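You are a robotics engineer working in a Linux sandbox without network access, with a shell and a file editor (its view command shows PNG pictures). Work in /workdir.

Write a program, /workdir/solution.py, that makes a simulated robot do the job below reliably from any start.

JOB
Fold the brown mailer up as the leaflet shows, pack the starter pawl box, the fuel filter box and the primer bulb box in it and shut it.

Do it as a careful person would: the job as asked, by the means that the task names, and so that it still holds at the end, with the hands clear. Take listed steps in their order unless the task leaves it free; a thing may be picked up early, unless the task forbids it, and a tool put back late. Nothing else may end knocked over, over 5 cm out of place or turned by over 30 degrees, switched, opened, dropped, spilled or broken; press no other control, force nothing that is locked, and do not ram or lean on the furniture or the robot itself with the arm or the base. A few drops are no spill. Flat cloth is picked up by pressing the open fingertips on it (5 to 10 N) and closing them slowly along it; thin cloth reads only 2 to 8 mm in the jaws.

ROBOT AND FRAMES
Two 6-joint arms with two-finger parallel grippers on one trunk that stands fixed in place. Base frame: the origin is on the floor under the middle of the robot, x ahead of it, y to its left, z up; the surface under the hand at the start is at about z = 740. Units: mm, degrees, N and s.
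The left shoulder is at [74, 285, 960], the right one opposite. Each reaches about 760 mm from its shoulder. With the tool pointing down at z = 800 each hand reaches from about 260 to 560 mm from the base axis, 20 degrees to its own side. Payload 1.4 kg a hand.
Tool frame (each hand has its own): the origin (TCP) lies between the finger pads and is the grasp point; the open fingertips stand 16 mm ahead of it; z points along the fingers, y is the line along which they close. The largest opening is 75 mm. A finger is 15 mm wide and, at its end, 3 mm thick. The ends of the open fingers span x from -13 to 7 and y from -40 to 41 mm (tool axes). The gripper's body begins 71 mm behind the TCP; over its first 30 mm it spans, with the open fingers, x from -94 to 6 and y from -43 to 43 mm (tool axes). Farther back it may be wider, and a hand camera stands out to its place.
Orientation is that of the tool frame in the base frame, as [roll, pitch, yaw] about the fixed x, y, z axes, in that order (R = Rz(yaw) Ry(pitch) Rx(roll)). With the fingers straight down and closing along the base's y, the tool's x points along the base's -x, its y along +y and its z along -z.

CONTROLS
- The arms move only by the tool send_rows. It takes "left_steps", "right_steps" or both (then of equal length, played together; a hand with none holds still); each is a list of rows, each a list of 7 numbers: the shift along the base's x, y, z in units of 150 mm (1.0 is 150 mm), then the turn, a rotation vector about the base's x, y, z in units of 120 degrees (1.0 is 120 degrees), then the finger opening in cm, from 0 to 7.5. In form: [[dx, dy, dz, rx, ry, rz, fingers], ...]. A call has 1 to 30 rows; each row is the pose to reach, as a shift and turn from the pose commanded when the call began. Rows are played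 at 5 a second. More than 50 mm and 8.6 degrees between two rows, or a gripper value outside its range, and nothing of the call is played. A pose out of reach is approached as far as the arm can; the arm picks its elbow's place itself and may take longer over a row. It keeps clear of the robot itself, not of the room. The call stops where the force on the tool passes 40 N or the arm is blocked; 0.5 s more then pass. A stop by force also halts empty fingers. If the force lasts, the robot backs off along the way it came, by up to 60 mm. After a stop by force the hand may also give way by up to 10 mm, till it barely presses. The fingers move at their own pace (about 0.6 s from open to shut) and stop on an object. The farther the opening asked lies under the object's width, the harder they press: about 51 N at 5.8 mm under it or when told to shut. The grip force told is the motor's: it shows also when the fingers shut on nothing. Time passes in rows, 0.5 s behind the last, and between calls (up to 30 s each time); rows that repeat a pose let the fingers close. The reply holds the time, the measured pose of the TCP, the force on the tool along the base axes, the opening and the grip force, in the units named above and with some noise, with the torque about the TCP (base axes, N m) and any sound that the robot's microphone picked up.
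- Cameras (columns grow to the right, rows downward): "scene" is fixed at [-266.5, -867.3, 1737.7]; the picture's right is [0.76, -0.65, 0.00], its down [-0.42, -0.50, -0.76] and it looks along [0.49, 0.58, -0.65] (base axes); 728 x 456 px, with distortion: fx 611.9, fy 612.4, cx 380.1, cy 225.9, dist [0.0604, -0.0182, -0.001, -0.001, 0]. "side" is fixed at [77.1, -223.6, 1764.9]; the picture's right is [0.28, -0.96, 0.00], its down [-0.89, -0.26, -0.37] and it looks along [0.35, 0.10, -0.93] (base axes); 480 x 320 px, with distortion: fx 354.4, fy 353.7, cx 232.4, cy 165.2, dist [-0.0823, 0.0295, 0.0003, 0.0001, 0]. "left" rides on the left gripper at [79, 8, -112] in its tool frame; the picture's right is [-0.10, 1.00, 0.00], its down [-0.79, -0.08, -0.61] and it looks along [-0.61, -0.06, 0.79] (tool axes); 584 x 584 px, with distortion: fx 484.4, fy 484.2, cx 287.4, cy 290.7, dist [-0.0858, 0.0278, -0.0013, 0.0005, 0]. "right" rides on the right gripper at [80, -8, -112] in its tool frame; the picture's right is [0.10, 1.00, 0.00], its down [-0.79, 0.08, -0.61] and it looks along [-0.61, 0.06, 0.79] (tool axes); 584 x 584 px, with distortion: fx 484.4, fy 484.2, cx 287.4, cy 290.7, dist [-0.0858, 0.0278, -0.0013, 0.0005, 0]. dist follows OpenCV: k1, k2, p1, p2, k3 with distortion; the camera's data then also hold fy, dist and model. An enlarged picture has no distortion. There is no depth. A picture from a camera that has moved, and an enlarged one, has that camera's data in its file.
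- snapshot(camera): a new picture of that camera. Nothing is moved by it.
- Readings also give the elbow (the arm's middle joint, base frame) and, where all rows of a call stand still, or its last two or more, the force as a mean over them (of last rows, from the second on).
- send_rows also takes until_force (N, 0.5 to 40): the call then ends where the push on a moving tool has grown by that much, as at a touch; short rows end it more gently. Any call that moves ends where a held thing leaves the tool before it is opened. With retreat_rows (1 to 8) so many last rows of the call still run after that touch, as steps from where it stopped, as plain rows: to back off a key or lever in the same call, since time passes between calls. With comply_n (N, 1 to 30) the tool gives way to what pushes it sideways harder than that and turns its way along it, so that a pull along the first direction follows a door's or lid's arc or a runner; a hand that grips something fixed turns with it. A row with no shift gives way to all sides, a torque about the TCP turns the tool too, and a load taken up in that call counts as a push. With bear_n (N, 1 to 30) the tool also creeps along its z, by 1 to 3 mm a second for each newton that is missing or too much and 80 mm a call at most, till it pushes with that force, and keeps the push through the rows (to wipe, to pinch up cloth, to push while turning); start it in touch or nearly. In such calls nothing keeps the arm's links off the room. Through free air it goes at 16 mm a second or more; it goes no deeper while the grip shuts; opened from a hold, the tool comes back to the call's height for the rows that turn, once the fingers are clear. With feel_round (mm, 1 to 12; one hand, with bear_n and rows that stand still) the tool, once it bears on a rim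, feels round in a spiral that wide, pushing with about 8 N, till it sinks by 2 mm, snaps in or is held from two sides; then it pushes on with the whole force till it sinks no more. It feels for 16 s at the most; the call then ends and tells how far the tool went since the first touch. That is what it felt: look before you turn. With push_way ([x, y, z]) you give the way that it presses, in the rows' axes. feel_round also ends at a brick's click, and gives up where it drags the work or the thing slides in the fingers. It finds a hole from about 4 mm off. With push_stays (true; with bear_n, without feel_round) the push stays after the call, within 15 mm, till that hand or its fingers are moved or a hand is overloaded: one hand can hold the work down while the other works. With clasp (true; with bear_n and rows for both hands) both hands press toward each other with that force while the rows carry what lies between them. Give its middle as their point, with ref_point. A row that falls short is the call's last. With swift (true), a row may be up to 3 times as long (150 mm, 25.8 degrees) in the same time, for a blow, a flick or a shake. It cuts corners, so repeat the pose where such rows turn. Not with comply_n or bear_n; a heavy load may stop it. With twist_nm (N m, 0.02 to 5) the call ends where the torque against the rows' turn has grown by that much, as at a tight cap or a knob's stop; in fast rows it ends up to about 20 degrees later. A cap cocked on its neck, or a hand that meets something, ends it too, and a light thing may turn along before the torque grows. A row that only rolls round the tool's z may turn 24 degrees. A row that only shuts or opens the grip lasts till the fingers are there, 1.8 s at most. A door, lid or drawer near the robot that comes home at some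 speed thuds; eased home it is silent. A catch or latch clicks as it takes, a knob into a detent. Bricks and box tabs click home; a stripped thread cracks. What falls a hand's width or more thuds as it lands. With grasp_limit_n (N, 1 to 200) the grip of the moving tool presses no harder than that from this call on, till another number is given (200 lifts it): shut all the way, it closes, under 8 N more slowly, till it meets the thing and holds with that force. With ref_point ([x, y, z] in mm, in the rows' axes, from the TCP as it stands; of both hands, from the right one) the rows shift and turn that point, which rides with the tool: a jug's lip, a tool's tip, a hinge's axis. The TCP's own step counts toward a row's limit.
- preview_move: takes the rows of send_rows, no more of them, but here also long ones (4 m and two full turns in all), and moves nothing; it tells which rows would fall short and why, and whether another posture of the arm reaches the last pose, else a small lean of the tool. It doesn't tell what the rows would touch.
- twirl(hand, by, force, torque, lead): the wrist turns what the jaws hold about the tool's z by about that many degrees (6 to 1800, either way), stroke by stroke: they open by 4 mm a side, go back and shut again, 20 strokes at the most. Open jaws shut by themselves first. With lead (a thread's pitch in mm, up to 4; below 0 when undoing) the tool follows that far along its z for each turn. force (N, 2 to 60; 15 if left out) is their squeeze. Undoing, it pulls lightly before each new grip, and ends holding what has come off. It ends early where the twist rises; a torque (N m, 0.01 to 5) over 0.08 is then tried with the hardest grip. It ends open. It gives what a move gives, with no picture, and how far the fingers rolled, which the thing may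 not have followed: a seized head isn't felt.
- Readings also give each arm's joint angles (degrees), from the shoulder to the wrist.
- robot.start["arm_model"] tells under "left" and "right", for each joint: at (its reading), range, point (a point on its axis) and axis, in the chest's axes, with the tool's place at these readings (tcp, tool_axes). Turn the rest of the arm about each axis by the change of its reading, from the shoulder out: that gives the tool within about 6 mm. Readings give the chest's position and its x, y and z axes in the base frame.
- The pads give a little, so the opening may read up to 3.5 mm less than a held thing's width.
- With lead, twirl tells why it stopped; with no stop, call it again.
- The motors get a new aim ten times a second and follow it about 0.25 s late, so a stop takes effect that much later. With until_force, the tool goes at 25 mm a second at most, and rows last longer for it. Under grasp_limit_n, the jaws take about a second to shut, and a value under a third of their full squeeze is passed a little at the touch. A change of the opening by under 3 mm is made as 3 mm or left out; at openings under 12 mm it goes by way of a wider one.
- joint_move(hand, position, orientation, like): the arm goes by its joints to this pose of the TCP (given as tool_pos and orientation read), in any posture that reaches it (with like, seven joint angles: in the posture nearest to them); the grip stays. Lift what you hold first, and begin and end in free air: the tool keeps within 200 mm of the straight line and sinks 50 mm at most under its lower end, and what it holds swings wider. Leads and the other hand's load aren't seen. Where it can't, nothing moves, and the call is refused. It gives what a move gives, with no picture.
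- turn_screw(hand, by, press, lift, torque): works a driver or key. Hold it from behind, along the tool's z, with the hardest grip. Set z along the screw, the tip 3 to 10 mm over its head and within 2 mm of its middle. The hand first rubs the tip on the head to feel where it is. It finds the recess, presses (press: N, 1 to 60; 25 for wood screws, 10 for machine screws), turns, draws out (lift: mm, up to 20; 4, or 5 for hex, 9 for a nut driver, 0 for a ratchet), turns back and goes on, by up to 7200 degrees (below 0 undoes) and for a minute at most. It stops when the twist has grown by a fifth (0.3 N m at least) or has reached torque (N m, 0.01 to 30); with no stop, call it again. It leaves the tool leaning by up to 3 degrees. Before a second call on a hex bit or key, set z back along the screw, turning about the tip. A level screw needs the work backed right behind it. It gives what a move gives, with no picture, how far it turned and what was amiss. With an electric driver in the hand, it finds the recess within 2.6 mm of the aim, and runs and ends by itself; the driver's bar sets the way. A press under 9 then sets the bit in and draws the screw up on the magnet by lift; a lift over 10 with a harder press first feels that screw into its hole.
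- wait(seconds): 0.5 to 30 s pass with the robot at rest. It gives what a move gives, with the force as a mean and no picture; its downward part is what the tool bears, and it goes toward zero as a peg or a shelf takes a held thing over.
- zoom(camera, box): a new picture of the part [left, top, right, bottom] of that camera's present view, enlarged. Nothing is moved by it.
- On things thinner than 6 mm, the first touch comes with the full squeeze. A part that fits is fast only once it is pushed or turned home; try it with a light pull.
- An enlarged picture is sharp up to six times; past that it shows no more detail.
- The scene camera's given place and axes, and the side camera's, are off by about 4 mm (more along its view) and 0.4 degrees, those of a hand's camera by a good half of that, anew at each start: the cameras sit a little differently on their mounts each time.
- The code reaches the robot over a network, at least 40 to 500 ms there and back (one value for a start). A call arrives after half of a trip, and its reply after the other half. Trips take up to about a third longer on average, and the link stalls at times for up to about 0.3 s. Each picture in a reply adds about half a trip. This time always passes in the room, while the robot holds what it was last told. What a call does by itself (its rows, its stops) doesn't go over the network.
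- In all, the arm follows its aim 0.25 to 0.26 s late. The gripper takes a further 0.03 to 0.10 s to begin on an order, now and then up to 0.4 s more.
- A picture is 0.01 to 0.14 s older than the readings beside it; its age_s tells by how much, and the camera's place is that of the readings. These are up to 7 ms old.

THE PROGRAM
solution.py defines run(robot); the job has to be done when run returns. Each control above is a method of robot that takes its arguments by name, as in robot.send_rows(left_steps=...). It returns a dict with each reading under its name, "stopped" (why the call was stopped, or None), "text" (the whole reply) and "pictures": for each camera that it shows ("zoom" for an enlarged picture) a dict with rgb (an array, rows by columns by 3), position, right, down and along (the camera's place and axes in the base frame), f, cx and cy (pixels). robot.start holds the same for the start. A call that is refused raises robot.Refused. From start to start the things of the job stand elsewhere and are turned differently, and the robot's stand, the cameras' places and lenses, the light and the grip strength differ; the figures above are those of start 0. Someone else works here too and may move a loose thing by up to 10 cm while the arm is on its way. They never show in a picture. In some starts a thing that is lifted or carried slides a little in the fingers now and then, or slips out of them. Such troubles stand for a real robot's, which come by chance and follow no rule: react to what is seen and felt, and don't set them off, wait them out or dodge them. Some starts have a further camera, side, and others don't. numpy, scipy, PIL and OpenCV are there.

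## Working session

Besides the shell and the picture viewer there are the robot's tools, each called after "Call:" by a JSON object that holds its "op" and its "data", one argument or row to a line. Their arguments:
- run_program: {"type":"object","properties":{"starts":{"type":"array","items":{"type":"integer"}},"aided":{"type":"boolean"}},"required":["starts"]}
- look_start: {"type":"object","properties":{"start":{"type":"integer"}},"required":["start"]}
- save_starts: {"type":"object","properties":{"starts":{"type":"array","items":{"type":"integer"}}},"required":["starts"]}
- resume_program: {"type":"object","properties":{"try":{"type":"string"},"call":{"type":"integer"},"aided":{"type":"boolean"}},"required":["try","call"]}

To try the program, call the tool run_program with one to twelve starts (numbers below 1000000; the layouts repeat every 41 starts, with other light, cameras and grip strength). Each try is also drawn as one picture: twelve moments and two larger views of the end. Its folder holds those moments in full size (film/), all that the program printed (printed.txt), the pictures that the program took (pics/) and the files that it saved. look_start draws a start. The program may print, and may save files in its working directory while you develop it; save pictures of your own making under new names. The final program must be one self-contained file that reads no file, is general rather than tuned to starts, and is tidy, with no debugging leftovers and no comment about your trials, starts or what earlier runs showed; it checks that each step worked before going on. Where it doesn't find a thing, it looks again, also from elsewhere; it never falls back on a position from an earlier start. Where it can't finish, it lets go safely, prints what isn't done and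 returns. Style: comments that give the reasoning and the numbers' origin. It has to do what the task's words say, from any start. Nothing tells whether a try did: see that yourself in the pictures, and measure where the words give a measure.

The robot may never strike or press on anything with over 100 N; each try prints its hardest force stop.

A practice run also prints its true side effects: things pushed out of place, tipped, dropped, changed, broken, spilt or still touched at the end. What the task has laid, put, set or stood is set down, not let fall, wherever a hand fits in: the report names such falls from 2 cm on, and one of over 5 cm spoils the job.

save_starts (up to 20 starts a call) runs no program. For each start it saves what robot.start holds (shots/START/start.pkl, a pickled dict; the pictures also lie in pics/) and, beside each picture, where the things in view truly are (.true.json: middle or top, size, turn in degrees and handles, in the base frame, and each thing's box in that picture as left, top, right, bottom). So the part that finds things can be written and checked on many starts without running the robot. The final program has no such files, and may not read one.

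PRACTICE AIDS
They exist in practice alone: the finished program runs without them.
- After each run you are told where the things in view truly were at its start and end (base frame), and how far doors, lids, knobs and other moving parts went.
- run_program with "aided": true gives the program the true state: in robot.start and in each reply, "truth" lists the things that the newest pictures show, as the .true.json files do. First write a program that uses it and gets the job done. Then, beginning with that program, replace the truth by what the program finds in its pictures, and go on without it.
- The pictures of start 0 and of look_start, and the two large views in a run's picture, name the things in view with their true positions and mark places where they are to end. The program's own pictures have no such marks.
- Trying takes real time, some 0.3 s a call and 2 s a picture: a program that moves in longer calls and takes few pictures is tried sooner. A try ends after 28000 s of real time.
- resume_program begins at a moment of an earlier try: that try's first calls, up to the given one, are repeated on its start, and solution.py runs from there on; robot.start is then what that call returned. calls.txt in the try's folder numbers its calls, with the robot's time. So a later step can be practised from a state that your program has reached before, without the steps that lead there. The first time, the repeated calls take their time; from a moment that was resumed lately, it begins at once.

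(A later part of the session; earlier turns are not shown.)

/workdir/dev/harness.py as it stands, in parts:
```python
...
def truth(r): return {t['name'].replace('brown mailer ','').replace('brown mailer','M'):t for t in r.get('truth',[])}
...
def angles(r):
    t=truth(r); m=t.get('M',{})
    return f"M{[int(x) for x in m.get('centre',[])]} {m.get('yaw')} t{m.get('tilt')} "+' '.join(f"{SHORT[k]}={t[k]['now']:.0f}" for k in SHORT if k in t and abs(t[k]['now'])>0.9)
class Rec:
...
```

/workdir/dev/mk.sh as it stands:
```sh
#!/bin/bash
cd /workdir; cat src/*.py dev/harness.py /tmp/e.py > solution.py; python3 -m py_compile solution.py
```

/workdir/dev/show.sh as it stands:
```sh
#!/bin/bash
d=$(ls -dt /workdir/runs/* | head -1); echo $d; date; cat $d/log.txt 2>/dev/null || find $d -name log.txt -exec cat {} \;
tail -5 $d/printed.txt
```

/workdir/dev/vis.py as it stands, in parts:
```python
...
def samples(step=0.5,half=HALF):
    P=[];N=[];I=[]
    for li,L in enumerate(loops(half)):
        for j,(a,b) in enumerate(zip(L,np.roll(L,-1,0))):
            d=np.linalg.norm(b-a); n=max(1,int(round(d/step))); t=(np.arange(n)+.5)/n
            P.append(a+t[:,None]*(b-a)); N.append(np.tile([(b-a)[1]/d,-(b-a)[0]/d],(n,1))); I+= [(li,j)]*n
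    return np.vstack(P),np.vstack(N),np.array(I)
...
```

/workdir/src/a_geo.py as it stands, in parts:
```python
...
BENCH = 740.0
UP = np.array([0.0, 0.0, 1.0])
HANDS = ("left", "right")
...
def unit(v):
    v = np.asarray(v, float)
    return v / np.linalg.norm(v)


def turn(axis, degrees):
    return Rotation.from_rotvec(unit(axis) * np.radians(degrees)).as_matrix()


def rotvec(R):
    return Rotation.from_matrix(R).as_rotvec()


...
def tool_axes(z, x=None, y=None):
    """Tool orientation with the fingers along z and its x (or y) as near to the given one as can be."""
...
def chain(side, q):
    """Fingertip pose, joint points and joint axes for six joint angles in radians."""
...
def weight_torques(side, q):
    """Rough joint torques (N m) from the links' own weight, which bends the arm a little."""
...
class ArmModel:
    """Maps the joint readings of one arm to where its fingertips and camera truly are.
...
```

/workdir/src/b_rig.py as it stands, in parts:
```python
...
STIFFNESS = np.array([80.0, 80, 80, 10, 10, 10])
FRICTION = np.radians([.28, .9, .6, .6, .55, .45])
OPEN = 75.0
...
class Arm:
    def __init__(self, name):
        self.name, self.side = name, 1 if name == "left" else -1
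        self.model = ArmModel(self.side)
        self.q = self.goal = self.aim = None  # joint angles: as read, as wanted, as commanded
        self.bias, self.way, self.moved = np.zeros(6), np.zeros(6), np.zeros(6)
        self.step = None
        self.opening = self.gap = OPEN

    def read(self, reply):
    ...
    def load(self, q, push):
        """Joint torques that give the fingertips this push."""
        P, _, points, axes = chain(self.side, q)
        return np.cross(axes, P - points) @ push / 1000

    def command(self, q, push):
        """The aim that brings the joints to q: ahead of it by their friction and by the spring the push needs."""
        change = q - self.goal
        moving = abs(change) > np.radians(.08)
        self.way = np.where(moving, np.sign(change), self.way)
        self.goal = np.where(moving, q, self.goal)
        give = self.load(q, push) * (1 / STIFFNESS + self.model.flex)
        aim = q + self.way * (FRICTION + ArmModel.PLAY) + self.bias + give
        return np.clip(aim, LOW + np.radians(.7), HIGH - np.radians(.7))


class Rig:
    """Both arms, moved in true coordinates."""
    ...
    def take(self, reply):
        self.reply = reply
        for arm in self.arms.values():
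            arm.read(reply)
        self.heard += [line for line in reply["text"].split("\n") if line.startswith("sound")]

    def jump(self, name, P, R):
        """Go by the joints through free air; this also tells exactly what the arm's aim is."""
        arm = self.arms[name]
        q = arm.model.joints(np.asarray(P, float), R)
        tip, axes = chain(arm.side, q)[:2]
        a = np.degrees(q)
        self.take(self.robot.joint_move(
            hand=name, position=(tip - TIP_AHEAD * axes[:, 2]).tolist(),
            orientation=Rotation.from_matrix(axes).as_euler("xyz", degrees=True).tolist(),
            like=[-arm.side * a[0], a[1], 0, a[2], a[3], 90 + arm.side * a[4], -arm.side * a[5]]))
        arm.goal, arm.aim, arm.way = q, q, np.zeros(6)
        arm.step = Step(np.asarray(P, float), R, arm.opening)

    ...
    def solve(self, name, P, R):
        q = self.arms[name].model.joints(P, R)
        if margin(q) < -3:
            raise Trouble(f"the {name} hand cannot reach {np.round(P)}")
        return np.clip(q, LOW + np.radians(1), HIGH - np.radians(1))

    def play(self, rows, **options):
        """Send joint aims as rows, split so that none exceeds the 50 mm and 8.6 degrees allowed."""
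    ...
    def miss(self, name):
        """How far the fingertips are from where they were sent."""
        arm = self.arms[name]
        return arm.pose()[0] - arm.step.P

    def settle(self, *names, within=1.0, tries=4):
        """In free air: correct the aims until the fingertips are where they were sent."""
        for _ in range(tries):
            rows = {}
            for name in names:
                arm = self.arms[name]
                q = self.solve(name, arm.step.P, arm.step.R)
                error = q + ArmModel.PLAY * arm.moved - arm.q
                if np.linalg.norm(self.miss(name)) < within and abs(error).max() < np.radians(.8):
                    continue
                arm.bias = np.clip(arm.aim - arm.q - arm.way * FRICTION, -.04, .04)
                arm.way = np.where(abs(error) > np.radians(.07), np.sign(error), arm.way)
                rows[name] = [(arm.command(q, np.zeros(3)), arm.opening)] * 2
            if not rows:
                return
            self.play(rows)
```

Call:
{"op": "run_program", "data": {
  "starts": [2]
}}

```text
start 2: the program ran to its end; ended at 205 s after 144 calls; force stops 0; side effects: none; picture: runs/014_start2/film.png
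truly, at the start (base frame, mm): brown mailer middle [376.0, -56.0, 741.0], turned 164.0 degrees; starter pawl box middle [261.0, 216.0, 751.0], turned 105.0 degrees; brown mailer inside top [375.0, -60.0, 743.0], turned 164.0 degrees; fuel filter box middle [390.0, 234.0, 752.0], turned -103.0 degrees; primer bulb box middle [212.0, -384.0, 750.0], turned -133.0 degrees; brown mailer right front ear middle [285.0, 60.0, 741.0], turned to -0.0 degrees (shut 90.0, open 0.0); brown mailer back wall middle [352.0, -141.0, 741.0], turned to -0.0 degrees (shut 90.0, open 0.0); brown mailer lid middle [328.0, -224.0, 741.0], turned to -0.0 degrees (shut 90.0, open 0.0); brown mailer right back ear middle [237.0, -106.0, 741.0], turned to 0.0 degrees (shut 90.0, open 0.0); brown mailer right lid wing middle [222.0, -194.0, 741.0], turned to 0.0 degrees (shut 90.0, open 0.0); brown mailer front wall middle [400.0, 28.0, 741.0], turned to 0.0 degrees (shut 90.0, open 0.0); brown mailer right outer wall middle [251.0, -20.0, 741.0], turned to -0.0 degrees (shut 90.0, open 0.0); brown mailer tuck flap middle [305.0, -303.0, 741.0], turned to -0.0 degrees (shut 90.0, open 0.0); brown mailer right wall top middle [217.0, -11.0, 741.0], turned to 0.0 degrees (shut 90.0, open 0.0); brown mailer right inner wall middle [185.0, -1.0, 741.0], turned to 0.0 degrees (shut 90.0, open 0.0); brown mailer left lid wing middle [434.0, -255.0, 741.0], turned to 0.0 degrees (shut 90.0, open 0.0)
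truly, at the end (base frame, mm): brown mailer middle [376.0, -56.0, 741.0], turned 164.0 degrees; starter pawl box middle [261.0, 216.0, 751.0], turned 105.0 degrees; brown mailer inside top [375.0, -60.0, 743.0], turned 164.0 degrees; fuel filter box middle [390.0, 234.0, 752.0], turned -103.0 degrees; primer bulb box middle [212.0, -384.0, 750.0], turned -133.0 degrees; brown mailer tuck flap middle [305.0, -303.0, 741.0], turned to -0.0 degrees (shut 90.0, open 0.0); brown mailer lid middle [328.0, -224.0, 741.0], turned to -0.0 degrees (shut 90.0, open 0.0); brown mailer right lid wing middle [222.0, -194.0, 741.0], turned to 0.0 degrees (shut 90.0, open 0.0); brown mailer left lid wing middle [434.0, -255.0, 741.0], turned to 0.0 degrees (shut 90.0, open 0.0); brown mailer back wall middle [352.0, -141.0, 741.0], turned to -0.0 degrees (shut 90.0, open 0.0); brown mailer right back ear middle [237.0, -106.0, 741.0], turned to 0.0 degrees (shut 90.0, open 0.0); brown mailer left back ear middle [467.0, -173.0, 741.0], turned to 0.0 degrees (shut 90.0, open 0.0); brown mailer right front ear middle [285.0, 60.0, 741.0], turned to -0.0 degrees (shut 90.0, open 0.0); brown mailer right outer wall middle [251.0, -20.0, 741.0], turned to -0.0 degrees (shut 90.0, open 0.0); brown mailer left outer wall middle [501.0, -92.0, 741.0], turned to -0.0 degrees (shut 90.0, open 0.0); brown mailer right wall top middle [217.0, -11.0, 741.0], turned to 0.0 degrees (shut 90.0, open 0.0)
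truly, parts that move: brown mailer right front ear turns from 90 (shut) to 0 (open) degrees: -0 at the start, -0 to -0 on the way, -0 at the end; brown mailer back wall turns from 90 (shut) to 0 (open) degrees: -0 at the start, -0 to -0 on the way, -0 at the end; brown mailer lid turns from 90 (shut) to 0 (open) degrees: -0 at the start, -0 to -0 on the way, -0 at the end; brown mailer right back ear turns from 90 (shut) to 0 (open) degrees: 0 at the start, 0 to 0 on the way, 0 at the end; brown mailer right lid wing turns from 90 (shut) to 0 (open) degrees: 0 at the start, 0 to 0 on the way, 0 at the end; brown mailer front wall turns from 90 (shut) to 0 (open) degrees: 0 at the start, 0 to 0 on the way, 0 at the end; brown mailer right outer wall turns from 90 (shut) to 0 (open) degrees: -0 at the start, -0 to -0 on the way, -0 at the end; brown mailer tuck flap turns from 90 (shut) to 0 (open) degrees: -0 at the start, -0 to -0 on the way, -0 at the end
```

```bash
cd /workdir; dev/show.sh
```

```text
/workdir/runs/014_start2
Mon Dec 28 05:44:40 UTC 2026
l [3.6 2.5 2.4 2.8 2.9] lag [-0.2  0.7  0.1 -0.2 -0.5 -0.3] [-1  1  1 -1 -1 -1] bias [-0.   0.1 -0.2 -0.3 -0.  -0.3]
l [0.9 0.8 3.2 4.7 4.5] lag [-0.2  0.9 -0.9  0.6  0.3 -0.4] [-1  1 -1  1  1 -1] bias [-0.  -0.1 -0.1  0.4 -0.2  0.2]
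l [3.3 3.9 4.8 4.9 5.1] lag [ 0.3  0.5  0.3  0.7 -0.5  0.4] [ 1  1  1  1 -1  1] bias [ 0.   0.1 -0.1  0.5  0.1  0.2]
l [2.7 4.4 5.6 5.4 4.8] lag [-0.2 -0.7  0.2 -0.2 -0.3  0. ] [-1 -1  1 -1 -1 -1] bias [ 0.   0.5  0.   0.4 -0.3  0.2]
l [5.6 2.3 3.5 2.2 1.7] lag [-0.4  0.6 -0.8 -0.3  0.6 -0.5] [-1  1 -1 -1  1 -1] bias [-0.1  0.  -0.4  0.1 -0.2  0.2]
l [1.5 1.3 3.5 4.6 4.3] lag [ 0.4  1.  -0.8  0.4 -0.8  0.4] [ 1  1 -1  1 -1  1] bias [ 0.2  0.  -0.2  0.1  0.2 -0.2]
l [2.5 1.2 1.8 4.4 3. ] lag [-0.3  0.9 -1.1  0.9  0.6 -0.4] [-1  1 -1  1  1 -1] bias [-0.2  0.  -0.4 -0.3 -0.2  0.1]
l [3.4 1.6 1.8 1.1 3.7] lag [ 0.3  0.6 -0.5  0.4 -0.5  0.3] [ 1  1 -1  1 -1  1] bias [ 0.  -0.  -0.  -0.2  0.2  0.3]
l [0.6 1.4 1.8 1.3 1.3] lag [ 0.3 -0.4  0.  -0.1 -0.5  0.5] [ 1 -1  1 -1 -1  1] bias [-0.1 -0.1  0.1 -0.2  0.   0.2]
l [1.3 1.9 1.3 1.6 3. ] lag [-0.3 -0.7 -0.5  0.2  0.2 -0.3] [-1 -1 -1  1  1 -1] bias [-0.2 -0.4  0.1  0.1  0.4 -0.1]
l [1.9 1.5 5.3 6.7 4.1] lag [ 0.2  0.7 -0.6  0.3 -0.4 -0.5] [ 1  1 -1  1 -1 -1] bias [ 0.  -0.4  0.3  0.3 -0.2  0.3]
l [2.3 1.8 2.3 2.3 1.7] lag [-0.4  0.8 -0.5  0.6  0.4 -0.1] [-1  1 -1  1  1 -1] bias [ 0.1 -0.1  0.2 -0.6 -0.1 -0.3]
l [1.8 3.5 2.6 3.  2.2] lag [-0.3 -0.8  0.7 -0.9  0.7 -0.5] [-1 -1  1 -1  1 -1] bias [ 0.  -0.5 -0.4  1.   0.3  0.1]
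l [4.1 2.5 1.7 1.6 3.6] lag [-0.3 -0.6 -0.7 -0.5  0.4 -0.4] [-1 -1 -1 -1  1 -1] bias [-0.  -0.1 -0.2  0.4  0.3  0.1]
r [2.1 3.3 2.8 2.  2.1] lag [ 0.1  0.8 -0.8 -0.2  0.8 -0.3] [ 1  1 -1 -1  1 -1] bias [-0.  -0.2  0.2 -0.1 -0.3  0.3]
r [1.4 1.2 3.2 2.4 1.3] lag [-0.2  1.  -0.6  0.6 -0.7 -0.3] [-1  1 -1  1 -1 -1] bias [-0.2 -0.3  0.3 -0.3 -0.1  0.1]
r [3.  2.2 2.3 1.8 3.8] lag [ 0.2  0.5 -0.8  0.1  0.6  0.1] [ 1  1 -1 -1  1  1] bias [-0.  -0.4 -0.3  0.1 -0.1 -0. ]
r [5.  1.8 3.4 7.6 7.6] lag [ 0.3  1.2 -1.   1.1 -0.5  0.3] [ 1  1 -1  1 -1  1] bias [ 0.   0.2 -1.1  0.1  0.2  0.2]
r [8.3 1.3 2.4 2.7 2.5] lag [ 0.2 -1.   0.8 -0.7 -0.6  0.1] [ 1 -1  1 -1 -1  1] bias [ 0.1  0.3 -0.3  0.2 -0.1  0. ]
r [1.1 1.4 1.3 3.2 3.2] lag [-0.4 -0.7  0.6 -0.9  0.5 -0.3] [-1 -1  1 -1  1 -1] bias [-0.2 -0.4 -0.1  0.5  0.2 -0.3]
r [3.7 2.8 4.4 4.  2.3] lag [ 0.2  1.  -0.8  0.6  0.9  0.3] [ 1  1 -1  1  1  1] bias [-0.  -0.1  0.4 -0.3  0.2  0.3]
r [4.7 4.7 5.4 2.7 2.1] lag [ 0.3 -1.6  0.9 -1.1  0.1  0.6] [ 1 -1  1 -1  1  1] bias [-0.1 -0.3 -0.1  0.2  0.2  0.3]
r [1.1 1.2 1.5 2.2 2.6] lag [-0.2 -1.   0.4 -0.2  0.6 -0.5] [-1 -1  1 -1  1 -1] bias [-0.  -0.2 -0.3 -0.1  0.1  0. ]
r [1.4 1.4 4.4 1.2 3. ] lag [ 0.4  0.7  0.  -0.1 -0.4  0.5] [ 1  1  1 -1 -1  1] bias [-0.  -0.   0.1  0.2  0.3  0. ]
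r [ 1.7  5.3  8.9 12.3  8.5] lag [ 0.4  0.6 -0.   0.6 -0.8  0.4] [ 1  1 -1  1 -1  1] bias [-0.1  0.2 -1.5  0.3 -0.1 -0. ]
r [6.  2.7 3.7 3.3 4.8] lag [-0.1  0.9 -0.9  0.6 -0.2 -0.2] [-1  1 -1  1 -1 -1] bias [ 0.1  0.  -0.9  0.7  0.2  0.1]
r [4.2 1.2 1.7 1.3 1.6] lag [-0.3 -1.3  0.9 -0.8  0.4 -0.1] [-1 -1  1 -1  1 -1] bias [-0.2 -0.2 -0.  -0.1  0.1  0. ]
r [1.1 0.6 0.7 1.3 1.6] lag [-0.3 -0.8  0.3 -0.3  0.7 -0.6] [-1 -1  1 -1  1 -1] bias [-0.  -0.3  0.3 -0.5 -0.2  0.3]
```

```bash
cd /workdir; cat > /tmp/e.py <<'E'
def run(robot):
    robot=Rec(robot); g=Rig(robot)
    for h,s in (('left',1),('right',-1)): g.jump(h,[370,250*s,870],tool_axes([.3,-.4*s,-1],x=[-1,0,0]))
    q0={h:g.arms[h].aim.copy() for h in HANDS}; D=[]
    seq=list(np.arange(0,3.1,.25))+list(np.arange(3,-1.1,-.25))+[-1,-1,1,1,-1,3,3,0,0,6,6,0,0,1,0,1,0,2,0,2,0,2.5,0,3,0,4,0]
    for d in seq:
        g.play({h:[(q0[h]+np.radians(d),75)] for h in HANDS})
        D.append([d,g.reply['clock']]+[np.degrees(g.arms[h].q-q0[h]) for h in HANDS])
    for k in range(3):
        g.take(robot.wait(seconds=3)); D.append([d,g.reply['clock']]+[np.degrees(g.arms[h].q-q0[h]) for h in HANDS])
    pickle.dump(D,open('d.pkl','wb'))
E
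dev/mk.sh; cat > dev/plot.py <<'E'
import cv2,numpy as np
def panel(series,W=420,H=300,title=''):
    im=np.full((H,W,3),255,np.uint8); a=np.vstack([np.c_[x,y] for x,y,_ in series]); lo,hi=a.min(0),a.max(0); sp=np.maximum(hi-lo,1e-9)
    f=lambda x,y: np.c_[25+(np.array(x)-lo[0])/sp[0]*(W-35),H-15-(np.array(y)-lo[1])/sp[1]*(H-35)].astype(np.int32)
    st=10**np.floor(np.log10(sp[1]/2))
    for y in np.arange(np.ceil(lo[1]/st)*st,hi[1],st):
        p=f([lo[0],hi[0]],[y,y]); cv2.line(im,tuple(p[0]),tuple(p[1]),(225,225,225)); cv2.putText(im,f'{y:g}',(0,p[0][1]+4),0,.35,(0,0,0))
    for x,y,c in series:
        p=f(x,y); cv2.polylines(im,[p],False,c,1,cv2.LINE_AA)
        for q in p: cv2.circle(im,tuple(q),2,c,-1)
    cv2.putText(im,title,(30,13),0,.45,(0,0,0)); return im
E
```

```text
(no output)
```

Call:
{"op": "run_program", "data": {
  "starts": [2]
}}

```text
start 2: the program ran to its end; ended at 81 s after 62 calls; force stops 0; side effects: none; picture: runs/015_start2/film.png
truly, at the start (base frame, mm): brown mailer middle [376.0, -56.0, 741.0], turned 164.0 degrees; starter pawl box middle [261.0, 216.0, 751.0], turned 105.0 degrees; brown mailer inside top [375.0, -60.0, 743.0], turned 164.0 degrees; fuel filter box middle [390.0, 234.0, 752.0], turned -103.0 degrees; primer bulb box middle [212.0, -384.0, 750.0], turned -133.0 degrees; brown mailer right front ear middle [285.0, 60.0, 741.0], turned to -0.0 degrees (shut 90.0, open 0.0); brown mailer back wall middle [352.0, -141.0, 741.0], turned to -0.0 degrees (shut 90.0, open 0.0); brown mailer lid middle [328.0, -224.0, 741.0], turned to -0.0 degrees (shut 90.0, open 0.0); brown mailer right back ear middle [237.0, -106.0, 741.0], turned to 0.0 degrees (shut 90.0, open 0.0); brown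 mailer right lid wing middle [222.0, -194.0, 741.0], turned to 0.0 degrees (shut 90.0, open 0.0); brown mailer front wall middle [400.0, 28.0, 741.0], turned to 0.0 degrees (shut 90.0, open 0.0); brown mailer right outer wall middle [251.0, -20.0, 741.0], turned to -0.0 degrees (shut 90.0, open 0.0); brown mailer tuck flap middle [305.0, -303.0, 741.0], turned to -0.0 degrees (shut 90.0, open 0.0); brown mailer right wall top middle [217.0, -11.0, 741.0], turned to 0.0 degrees (shut 90.0, open 0.0); brown mailer right inner wall middle [185.0, -1.0, 741.0], turned to 0.0 degrees (shut 90.0, open 0.0); brown mailer left lid wing middle [434.0, -255.0, 741.0], turned to 0.0 degrees (shut 90.0, open 0.0)
truly, at the end (base frame, mm): brown mailer middle [376.0, -56.0, 741.0], turned 164.0 degrees; starter pawl box middle [261.0, 216.0, 751.0], turned 105.0 degrees; brown mailer inside top [375.0, -60.0, 743.0], turned 164.0 degrees; fuel filter box middle [390.0, 234.0, 752.0], turned -103.0 degrees; primer bulb box middle [212.0, -384.0, 750.0], turned -133.0 degrees; brown mailer lid middle [328.0, -224.0, 741.0], turned to -0.0 degrees (shut 90.0, open 0.0); brown mailer left lid wing middle [434.0, -255.0, 741.0], turned to 0.0 degrees (shut 90.0, open 0.0); brown mailer tuck flap middle [305.0, -303.0, 741.0], turned to -0.0 degrees (shut 90.0, open 0.0); brown mailer back wall middle [352.0, -141.0, 741.0], turned to -0.0 degrees (shut 90.0, open 0.0); brown mailer left back ear middle [467.0, -173.0, 741.0], turned to 0.0 degrees (shut 90.0, open 0.0); brown mailer right lid wing middle [222.0, -194.0, 741.0], turned to 0.0 degrees (shut 90.0, open 0.0); brown mailer right back ear middle [237.0, -106.0, 741.0], turned to 0.0 degrees (shut 90.0, open 0.0); brown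 mailer right front ear middle [285.0, 60.0, 741.0], turned to -0.0 degrees (shut 90.0, open 0.0); brown mailer left outer wall middle [501.0, -92.0, 741.0], turned to -0.0 degrees (shut 90.0, open 0.0); brown mailer left wall top middle [534.0, -102.0, 741.0], turned to 0.0 degrees (shut 90.0, open 0.0); brown mailer front wall middle [400.0, 28.0, 741.0], turned to 0.0 degrees (shut 90.0, open 0.0)
truly, parts that move: brown mailer right front ear turns from 90 (shut) to 0 (open) degrees: -0 at the start, -0 to -0 on the way, -0 at the end; brown mailer back wall turns from 90 (shut) to 0 (open) degrees: -0 at the start, -0 to -0 on the way, -0 at the end; brown mailer lid turns from 90 (shut) to 0 (open) degrees: -0 at the start, -0 to -0 on the way, -0 at the end; brown mailer right back ear turns from 90 (shut) to 0 (open) degrees: 0 at the start, 0 to 0 on the way, 0 at the end; brown mailer right lid wing turns from 90 (shut) to 0 (open) degrees: 0 at the start, 0 to 0 on the way, 0 at the end; brown mailer front wall turns from 90 (shut) to 0 (open) degrees: 0 at the start, 0 to 0 on the way, 0 at the end; brown mailer right outer wall turns from 90 (shut) to 0 (open) degrees: -0 at the start, -0 to -0 on the way, -0 at the end; brown mailer tuck flap turns from 90 (shut) to 0 (open) degrees: -0 at the start, -0 to -0 on the way, -0 at the end
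```

```bash
cd /workdir; python3 - <<'E'
import sys,pickle,glob,numpy as np,cv2; sys.path.insert(0,'dev')
from plot import panel
D=pickle.load(open(sorted(glob.glob('runs/015*/d.pkl'))[0],'rb')); n=np.arange(len(D))
P=[panel([(n,[d[0] for d in D],(0,0,0)),(n,[d[2][j] for d in D],(0,0,255)),(n,[d[3][j] for d in D],(255,0,0))],W=640,H=300,title=f'J{j+1}') for j in range(6)]
cv2.imwrite('/tmp/m.png',np.vstack([np.hstack(P[i:i+2]) for i in (0,2,4)]))
E
```

```text
(no output)
```

View /tmp/m.png

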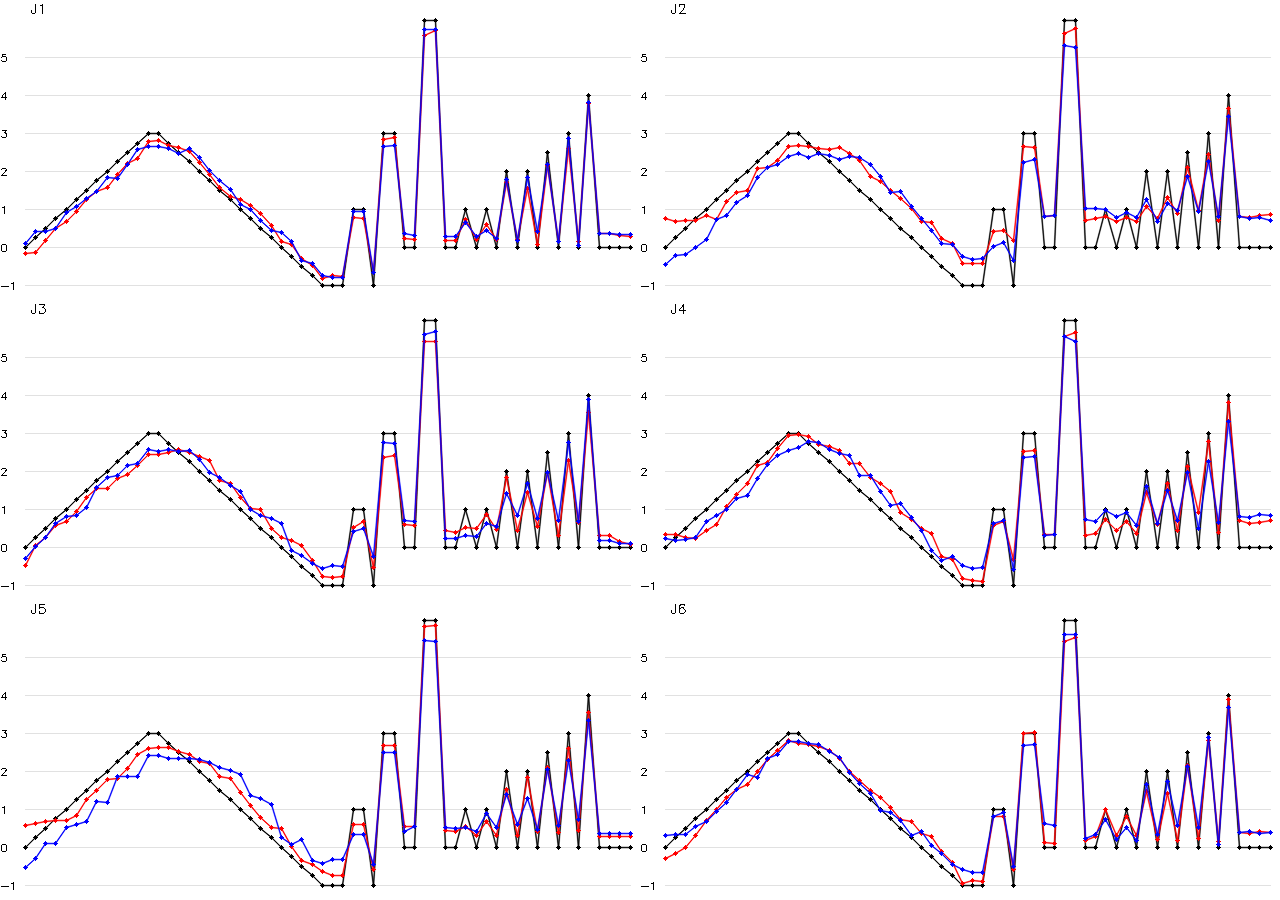

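```bash
cd /workdir; python3 - <<'E'
import re
s=open('src/b_rig.py').read()
s=s.replace("[.28, .9, .6, .6, .55, .45]","[.23, .7, .45, .45, .45, .33]")
s=s.replace("self.bias, self.way, self.moved = np.zeros(6), np.zeros(6), np.zeros(6)","self.way, self.moved = np.zeros(6), np.zeros(6)").replace(" + self.bias + give"," + give")
a=s.index("    def settle(")
s=s[:a]+'''    def settle(self, *names, within=1.5, tries=4):
        """In free air: nudge the joints until the fingertips are where they were sent.

        Friction scatters, so a nudge starts out too weak and grows only for a joint that has not got there.
        """
        effort = {name: np.zeros(6) for name in names}
        for _ in range(tries):
            rows = {}
            for name in names:
                arm = self.arms[name]
                if np.linalg.norm(self.miss(name)) < within:
                    continue
                arm.goal = self.solve(name, arm.step.P, arm.step.R)
                error = arm.goal + ArmModel.PLAY * arm.moved - arm.q
                way = np.sign(error) * (abs(error) > np.radians([.1, .1, .1, .15, .15, .3]))
                arm.way = effort[name] = way * np.where(way * effort[name] > 0, abs(effort[name]) + .3, .75)
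                rows[name] = [(np.where(way == 0, arm.q, arm.goal + arm.way * (FRICTION + ArmModel.PLAY)), arm.opening)]
            if not rows:
                return
            self.play(rows)
'''
open('src/b_rig.py','w').write(s)
E
cat > src/c_card.py <<'E'


# ---------------------------------------------------------------- the mailer's shape

# Mailer frame: origin under the middle of the floor panel, u to the right, v to the back, z up. Outlines and creases
# were measured in pictures of the flat blank. Each entry: parent, a point of the crease, the way the panel extends
# from it, and its outline.
THICK = 3.0
MID = THICK / 2


def mirrored(half):
    return half + [(-u, v) for u, v in half[::-1] if u]


def panel_table():
    table = {
        "floor": (None, (0, 0), (0, 0), [(98.3, -56.6), (98.3, 56.6), (-98.3, 56.6), (-98.3, -56.6)]),
        "front": ("floor", (0, -56.5), (0, -1), mirrored([(0, -108.5), (5.3, -110), (9.2, -113.8), (10.7, -119.2), (95.1, -119.2), (95.1, -56.6)])),
        "back": ("floor", (0, 56.5), (0, 1), mirrored([(95.1, 56.6), (95.1, 119.6)])),
        "lid": ("back", (0, 119.6), (0, 1), mirrored([(87.6, 119.6), (87.6, 229.2)])),
        "tuck": ("lid", (0, 229.2), (0, 1), mirrored([(82.5, 229.2), (82.5, 264.2), (81.2, 272.2), (76.3, 279.4), (68.8, 284.1), (61.3, 285.5)])),
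    }
    for s, tag in ((1, "R"), (-1, "L")):
        def add(name, parent, crease, outline):
            points = [(s * u, v) for u, v in outline]
            table[name + tag] = (parent, (s * crease, 0), (s, 0), points if s > 0 else points[::-1])

        ear = [(95.1, 59.8), (143.3, 59.8), (146.8, 63.6), (146.8, 101.2), (122.2, 115.2), (95.1, 117.5)]
        inner = [(168.2, -53.4), (228.7, -50.7), (228.7, -40.5), (231.4, -38.6), (231.4, -20.4), (228.7, -18.6)]
        add("outer", "floor", 98.3, [(98.3, -56.8), (103.3, -57.7), (161.2, -57.7), (161.2, 57.7), (103.3, 57.7), (98.3, 56.8)])
        add("top", "outer" + tag, 161.2, [(161.2, -53.7), (168.2, -53.4), (168.2, 53.4), (161.2, 53.7)])
        add("inner", "top" + tag, 168.2, inner + [(u, -v) for u, v in inner[::-1]])
        add("backear", "back", 94.9, ear)
        add("frontear", "front", 94.9, [(u, -v) for u, v in ear[::-1]])
        add("wing", "lid", 87.0, [(87.6, 122.2), (95.3, 123.3), (105.3, 127.7), (114.5, 134.2), (123.1, 142.8), (132, 154.4),
                                  (140.8, 168.7), (140.8, 203.2), (87.6, 222.2)])
    return table


PANELS = panel_table()


class Mailer:
    """Where the mailer lies and how far each crease is bent."""

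    def __init__(self, x, y, yaw, angles=None):
        self.x, self.y, self.yaw = x, y, yaw
        self.angles = dict.fromkeys(PANELS, 0.0) | (angles or {})
        self.axes = turn(UP, yaw)

    def at(self, u, v, z=0.0):
        return np.array([self.x, self.y, BENCH]) + self.axes @ [u, v, z]

    def way(self, u, v, z=0.0):
        return self.axes @ [u, v, z]

    def local(self, P):
        return (np.asarray(P, float) - self.at(0, 0)) @ self.axes

    def frames(self):
        """For each panel the turn and shift that take its flat (u, v, z) to the room."""
        out = {}
        for name, (parent, crease, outward, _) in PANELS.items():
            if parent is None:
                out[name] = self.axes, self.at(0, 0)
                continue
            R, t = out[parent]
            bend = turn([outward[1], -outward[0], 0], self.angles[name])
            pivot = np.array([*crease, MID])
            out[name] = R @ bend, t + R @ (pivot - bend @ pivot)
        return out
E
cat > src/d_cam.py <<'E'


# ---------------------------------------------------------------- cameras

class View:
    """One picture with its camera."""

    def __init__(self, picture):
        self.rgb = picture["rgb"]
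        self.K = np.array([[picture["f"], 0, picture["cx"]], [0, picture.get("fy", picture["f"]), picture["cy"]], [0, 0, 1.0]])
        self.dist = np.array(picture.get("dist", [0] * 5), float)
        U, _, Vt = np.linalg.svd(np.array([picture["right"], picture["down"], picture["along"]], float).T)
        self.C, self.R = np.array(picture["position"], float), U @ Vt
        self.smooth = cv2.GaussianBlur(self.rgb.astype(np.float32), (0, 0), 0.8)
        self.hidden = np.zeros(self.rgb.shape[:2], bool)

    def project(self, X):
        c = (np.asarray(X, float) - self.C) @ self.R
        depth = np.maximum(c[..., 2], 1.0)
        x, y = c[..., 0] / depth, c[..., 1] / depth
        k1, k2, p1, p2, k3 = self.dist
        r2 = np.minimum(x * x + y * y, 1.5)
        gain = 1 + r2 * (k1 + r2 * (k2 + r2 * k3))
        x, y = x * gain + 2 * p1 * x * y + p2 * (r2 + 2 * x * x), y * gain + p1 * (r2 + 2 * y * y) + 2 * p2 * x * y
        return np.stack([self.K[0, 0] * x + self.K[0, 2], self.K[1, 1] * y + self.K[1, 2]], -1)

    def rays(self, pixels):
        """Viewing directions in the camera's own axes."""
        flat = cv2.undistortPointsIter(np.asarray(pixels, float).reshape(-1, 1, 2), self.K, self.dist, None, None, (3, 20, 1e-6))
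        return np.c_[flat.reshape(-1, 2), np.ones(len(flat))]

    def hide_own_fingers(self, P, R, opening):
        mask = np.zeros(self.hidden.shape, np.uint8)
        for s in (-1, 1):
            corners = [(x, s * (opening / 2 + y), z) for x, thick, z in ((6, 3, 0), (-4, 3, 0), (7, 28, -72), (-60, 20, -72)) for y in (0, thick)]
            cv2.fillConvexPoly(mask, cv2.convexHull(self.project(P + np.array(corners) @ R.T).astype(np.int32)), 1)
        mask[int(.76 * len(mask)):] = 1  # the fingers' rail
        self.hidden |= cv2.dilate(mask, np.ones((17, 17), np.uint8)) > 0


def card_outline(view):
    """Sub-pixel points on the border of the brown card, with their outward normals."""
    f = view.smooth
    warmth = f[..., 0] - f[..., 2]
    chroma = warmth / (f.sum(2) + 30)
    likely = (chroma > 0.12) & (f[..., 0] > 70) & ~view.hidden
    if likely.sum() < 200:
        return np.zeros((0, 2)), np.zeros((0, 2))
    level = np.median(warmth[likely])
    card = ((chroma > 0.6 * np.median(chroma[likely])) & (warmth > 0.4 * level)).astype(np.uint8)
    loops = [c[:, 0] for c in cv2.findContours(card, cv2.RETR_LIST, cv2.CHAIN_APPROX_NONE)[0] if len(c) > 15]
    if not loops:
        return np.zeros((0, 2)), np.zeros((0, 2))
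    x, y = np.vstack(loops).T
    soft = cv2.GaussianBlur(warmth, (0, 0), 1.0)
    slope = np.c_[cv2.Sobel(soft, cv2.CV_32F, 1, 0)[y, x], cv2.Sobel(soft, cv2.CV_32F, 0, 1)[y, x]] / 8
    steep = np.linalg.norm(slope, axis=1)
    height, width = warmth.shape
    keep = (steep > level * 0.06) & (x > 4) & (y > 4) & (x < width - 5) & (y < height - 5) & ~view.hidden[y, x]
    pixels, normals = np.c_[x, y][keep].astype(np.float32), -slope[keep] / steep[keep, None]
    if not keep.any():
        return pixels, normals
    offsets = np.arange(-3, 3.01, 0.5, dtype=np.float32)
    probe = pixels[:, None] + offsets[None, :, None] * normals[:, None]
    fall = np.maximum(-np.diff(cv2.remap(f[..., 0], probe[..., 0], probe[..., 1], cv2.INTER_LINEAR)), 0) ** 3 + 1e-6
    return pixels + ((fall @ (offsets[:-1] + .25)) / fall.sum(1))[:, None] * normals, normals


def flat_border():
    """Points and outward normals all round the flat blank and its four slots."""
    shapes = [np.array(p[3], np.float32) for p in PANELS.values()]
    slots = [np.array([(88.9, 17.9), (88.9, 41.4), (93.5, 41.4), (93.5, 17.9)], np.float32)[::su * sv] * np.float32([su, sv])
             for su in (1, -1) for sv in (1, -1)]
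    points, normals = [], []
    for k, loop in enumerate(shapes + slots):
        for a, b in zip(loop, np.roll(loop, -1, 0)):
            count = max(1, int(np.linalg.norm(b - a) * 2))
            normal = unit([b[1] - a[1], a[0] - b[0]])
            for p in a + (np.arange(count)[:, None] + .5) / count * (b - a):
                beyond = tuple(map(float, p + 0.7 * normal))
                if k >= len(shapes) or all(cv2.pointPolygonTest(s, beyond, False) < 0 for s in shapes):
                    points.append(p)
                    normals.append(normal)
    return np.array(points), np.array(normals)


BORDER, BORDER_NORMALS = flat_border()
BORDER_TREE = cKDTree(np.hstack([BORDER, 6 * BORDER_NORMALS]))
AHEAD = np.array([0, 0, 150.0])  # a camera's place is expressed at this point before it, where the fingers work


def camera_over_blank(view, mailer, spread=(15, 5)):
    """Pose of the camera in the flat blank's frame, from the blank's outline; None if it does not fit."""
    pixels, normals = card_outline(view)
    if len(pixels) < 100:
        return None
    rays, beside = view.rays(pixels), view.rays(pixels + np.c_[-normals[:, 1], normals[:, 0]])
    C0, R0 = mailer.local(view.C), mailer.axes.T @ view.R
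    prior = np.diag(np.repeat([spread[0], np.radians(spread[1])], 3) ** -2.0)

    def pose(x):
        R = Rotation.from_rotvec(x[3:]).as_matrix() @ R0
        return C0 + (R0 - R) @ AHEAD + x[:3], R

    def on_card(x, r):
        C, R = pose(x)
        d = r @ R.T
        depth = (THICK - C[2]) / np.minimum(d[:, 2], -1e-3)
        return C[:2] + depth[:, None] * d[:, :2], depth

    x = np.zeros(6)
    typical = np.median(on_card(x, rays)[1])
    grain = max(1.0, typical / view.K[0, 0] / .6)
    for scale in (25, 15, 10, 6, 4, 2, 1, .6, .5, .5):
        scale = max(scale, grain / 2)
        a, depth = on_card(x, rays)
        along = on_card(x, beside)[0] - a
        outward = np.c_[-along[:, 1], along[:, 0]] / np.linalg.norm(along, axis=1)[:, None]
        i = BORDER_TREE.query(np.hstack([a, 6 * outward]))[1]
        ok = (depth < 3 * typical) & ((outward * BORDER_NORMALS[i]).sum(1) > .7) & (np.linalg.norm(a - BORDER[i], axis=1) < 3 * scale + 1)
        if ok.sum() < 60:
            return None
        i, near = i[ok], min(typical, 200 * grain) / depth[ok]

        def gaps(x):
            return ((on_card(x, rays[ok])[0] - BORDER[i]) * BORDER_NORMALS[i]).sum(1) * near

        e = gaps(x)
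        weight = 1 / np.hypot(scale, e) / 3
        J = np.stack([(gaps(x + 1e-5 * d) - e) / 1e-5 for d in np.eye(6)], 1) * weight[:, None]
        information = J.T @ J + prior
        x = x - np.linalg.solve(information, J.T @ (e * weight) + prior @ x)
    close = abs(e) < grain
    if close.sum() < 200 or np.sqrt(np.mean(np.minimum(abs(e) / grain, 1) ** 2)) > .42:
        return None
    return (*pose(x), np.linalg.inv(information))


def fingertip_rays(view, P, R, opening):
    """Viewing directions of the two open fingers' points, dark against the card; None where they don't stand out."""
    brightness = view.smooth.max(2)
    found = []
    for s in (-1, 1):
        x0, y0 = (view.project(P + R @ [5, s * (opening / 2 + 1.6), 0]) - [30, 28]).astype(int)
        window = brightness[y0:y0 + 70, x0:x0 + 60]
        light, dark = np.median(window[:12]), np.percentile(window[45:], 10)
        if light < 1.7 * dark or window[:12].min() < 0.75 * light:
            return None
        _, labels, stats, _ = cv2.connectedComponentsWithStats((window < (light + dark) / 2).astype(np.uint8))
        finger = labels == 1 + stats[1:, 4].argmax()
        top = np.flatnonzero(finger.sum(1) >= 3)[0]
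        if top > 55:
            return None
        found.append([x0 + np.flatnonzero(finger[top + 2]).mean(), y0 + top])
    return view.rays(found)


class Sample:
    """One calibration picture: the arm's readings and what its camera saw."""

    def __init__(self, arm, view, fit, tips):
        P, R = chain(arm.side, arm.q)[:2]
        self.name, self.q, self.way, self.torques = arm.name, arm.q, arm.moved, weight_torques(arm.side, arm.q)
        self.mount = R.T @ (view.C - P), R.T @ view.R
        self.C, self.R, covariance = fit
        # what the model cannot explain: about 0.7 mm and 0.2 degrees
        self.whiten = np.linalg.inv(np.linalg.cholesky(covariance + np.diag(np.repeat([.7, np.radians(.2)], 3) ** 2)))
        self.tips, self.opening = tips, arm.gap


def camera_pose(model, q, way, mount, torques=None):
    P, R = model.pose(q, way, torques)
    return P + R @ (mount[0] + model.camera_shift), R @ model.camera_turn @ mount[1]


def calibrate(arms, samples, mailer, spread=(6, 6, .6)):
    """Fit both arms' models and the blank's place to the samples. Gives the blank and each sample's misfit."""
    n = len(ArmModel.MEAN)

    def unpack(x):
        models = {name: ArmModel(arms[name].side, ArmModel.MEAN + ArmModel.SPREAD * x[k * n:k * n + n]) for k, name in enumerate(HANDS)}
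        return models, Mailer(*(np.array([mailer.x, mailer.y, mailer.yaw]) + x[-3:] * spread))

    def misfits(x):
        models, blank = unpack(x)
        out = []
        for s in samples:
            model = models[s.name]
            C, R = camera_pose(model, s.q, s.way, s.mount, s.torques)
            R = blank.axes.T @ R
            pose = s.whiten @ np.r_[blank.local(C) - s.C + (R - s.R) @ AHEAD, rotvec(R @ s.R.T)]
            tips = np.zeros(4)
            if s.tips is not None:
                points = np.array([[5.7, side * (s.opening / 2 + 1.6), 0] for side in (-1, 1)])
                seen = (points - s.mount[0] - model.camera_shift) @ model.camera_turn @ s.mount[1]
                tips = (seen[:, :2] - seen[:, 2:] * s.tips[:, :2]).ravel() / .8
            out.append(np.r_[pose, tips])
        return np.array(out)

    start = np.r_[np.concatenate([(arms[name].model.numbers - ArmModel.MEAN) / ArmModel.SPREAD for name in HANDS]), 0, 0, 0]
    x = least_squares(lambda x: np.r_[misfits(x).ravel(), x], start, loss="soft_l1", f_scale=2, ftol=1e-3).x
    models, blank = unpack(x)
    for name in HANDS:
        arms[name].model = models[name]
    return blank, np.linalg.norm(misfits(x)[:, :6], axis=1)
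E
cat > dev/load.py <<'E'
import glob,os,builtins
for _f in sorted(glob.glob('/workdir/src/*.py'))+['/workdir/dev/harness.py']: exec(compile(open(_f).read(),_f,'exec'))
print=builtins.print
E
cat > dev/cal4.py <<'E'
exec(open('/workdir/dev/load.py').read())
import sys
for run in ('013_start19','013_start16','013_start14'):
    L=pickle.load(open(f'runs/{run}/rec.pkl','rb')); arms={h:Arm(h) for h in HANDS}; S=[]; m0=None
    for n,k,r in L:
        if 'clock' in r:
            for a in arms.values(): a.read(r)
        if 'M' in truth(r): m=truth(r)['M']; ml=Mailer(*m['centre'][:2],m['yaw']); m0=m0 or ml
        if n=='snapshot':
            a=arms[k['camera']]; v=View(r['pictures'][a.name]); v.hide_own_fingers(*a.read_pose,a.gap)
            fit=camera_over_blank(v,ml)
            if fit is None: continue
            fit=(m0.local(ml.at(*fit[0])),m0.axes.T@ml.axes@fit[1],fit[2])
            S.append(Sample(a,v,fit,fingertip_rays(v,*a.read_pose,a.gap)))
    print(run,len(S),sum(s.tips is not None for s in S))
    for N in (4,6,8,12,28):
        for a in arms.values(): a.model=ArmModel(a.side)
        tr=[s for h in HANDS for s in [s for s in S if s.name==h][:N]]
        t=time.time(); b,mis=calibrate(arms,tr,m0); t=time.time()-t; out=[]
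        for h in HANDS:
            E=[]
            for s in S:
                if s.name==h and (s not in tr or N==28):
                    C,R=camera_pose(arms[h].model,s.q,s.way,s.mount); R=b.axes.T@R
                    E.append([np.linalg.norm(b.local(C)-s.C+(R-s.R)@AHEAD),np.degrees(np.linalg.norm(rotvec(R@s.R.T)))])
            out+=[np.median(E,0),np.max(E,0)]
        print('  ',N,round(t,1),'s',np.array([b.x-m0.x,b.y-m0.y,b.yaw-m0.yaw]),*out)
    for h in HANDS: print(np.round((arms[h].model.numbers-ArmModel.MEAN)/ArmModel.SPREAD,1))
E
python3 dev/cal4.py
```

```text
013_start19 56 39
   4 0.5 s [-3.9  0.6  0. ] [1.5 0.4] [3.4 1.1] [1.7 0.4] [6.1 1.1]
   6 1.0 s [-4.1  0.4  0. ] [1.3 0.3] [3.8 0.9] [1.6 0.3] [7.6 0.7]
   8 0.9 s [-3.8  0.4  0. ] [1.1 0.3] [3.5 0.7] [1.8 0.3] [7.7 0.9]
   12 1.4 s [-3.5  0.3 -0. ] [1.1 0.3] [3.4 0.7] [1.1 0.3] [7.4 0.7]
   28 3.1 s [-3.3  0.4  0. ] [1.  0.3] [3.  0.7] [1.1 0.4] [6.3 1. ]
[ 0.4  1.  -0.3  1.1  0.2  1.5  1.  -1.2 -0.7  0.8 -1.   0.  -0.5 -0.4 -0.3  0.3  0.1 -0.4  0.6  0.  -0.4 -1.1 -0.1]
[ 0.1  0.4  0.   0.4 -0.7 -0.5 -0.2  1.1 -0.3  0.9 -0.4 -0.   0.3 -1.   0.3  0.3 -0.   1.6 -0.5  1.2 -0.5  0.5  0.1]
013_start16 55 32
   4 0.6 s [-1.9 -3.5 -0.3] [1.2 0.3] [3.6 0.8] [3.7 0.4] [5.6 1.3]
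   6 1.0 s [-1.9 -3.3 -0.3] [1.2 0.3] [3.1 0.8] [2.5 0.4] [3.7 1.3]
   8 1.0 s [-1.7 -3.6 -0.3] [1.1 0.2] [2.9 0.7] [1.6 0.4] [3.2 1.4]
   12 1.3 s [-1.8 -3.6 -0.3] [1.  0.2] [2.6 0.7] [1.6 0.5] [3.  1.3]
   28 3.8 s [-1.6 -3.1 -0.4] [0.9 0.2] [2.2 0.8] [1.2 0.3] [2.6 1.3]
[-0.   0.2  0.1 -0.5 -0.4 -0.2 -0.5  0.2  0.6 -0.2  1.1  0.  -0.5  0.1 -0.5  0.8  0.  -0.7 -0.3 -0.4  0.  -0.   0. ]
[ 0.6  1.2 -1.   1.2 -1.1 -0.1  0.9  0.3 -0.1  2.2  1.3 -0.  -1.  -0.1 -0.3 -0.1 -0.4  0.1 -1.  -0.7  0.   0.1  0.4]
013_start14 56 32
   4 0.5 s [-1.1  1.7  0.4] [1.4 0.4] [4.7 1. ] [1.2 0.3] [2.8 0.5]
   6 0.7 s [-1.2  2.   0.4] [1.4 0.5] [5.  1.1] [1.  0.2] [3.2 0.5]
   8 1.1 s [-1.3  1.7  0.4] [1.4 0.5] [5.  1.1] [1.2 0.2] [2.6 0.5]
   12 1.1 s [-1.   1.1  0.5] [1.8 0.4] [3.8 0.7] [1.2 0.3] [2.5 0.5]
   28 3.0 s [-0.9  1.9  0.4] [0.9 0.2] [3.6 0.7] [0.7 0.2] [2.4 0.6]
[-0.2  0.1  0.3  0.6  0.2 -0.1  0.9  0.2  0.1 -0.5  0.7  0.   0.2 -0.1  0.1  0.7  0.2  0.7  1.7  0.2  0.6 -0.8 -1.1]
[-0.2  0.7 -0.1 -0.5  0.6  0.3 -0.7 -0.5  0.5  0.2 -0.4 -0.   0.2  0.4  0.1  0.2  0.  -0.4 -0.1  0.3  0.9  0.1  0.5]
```

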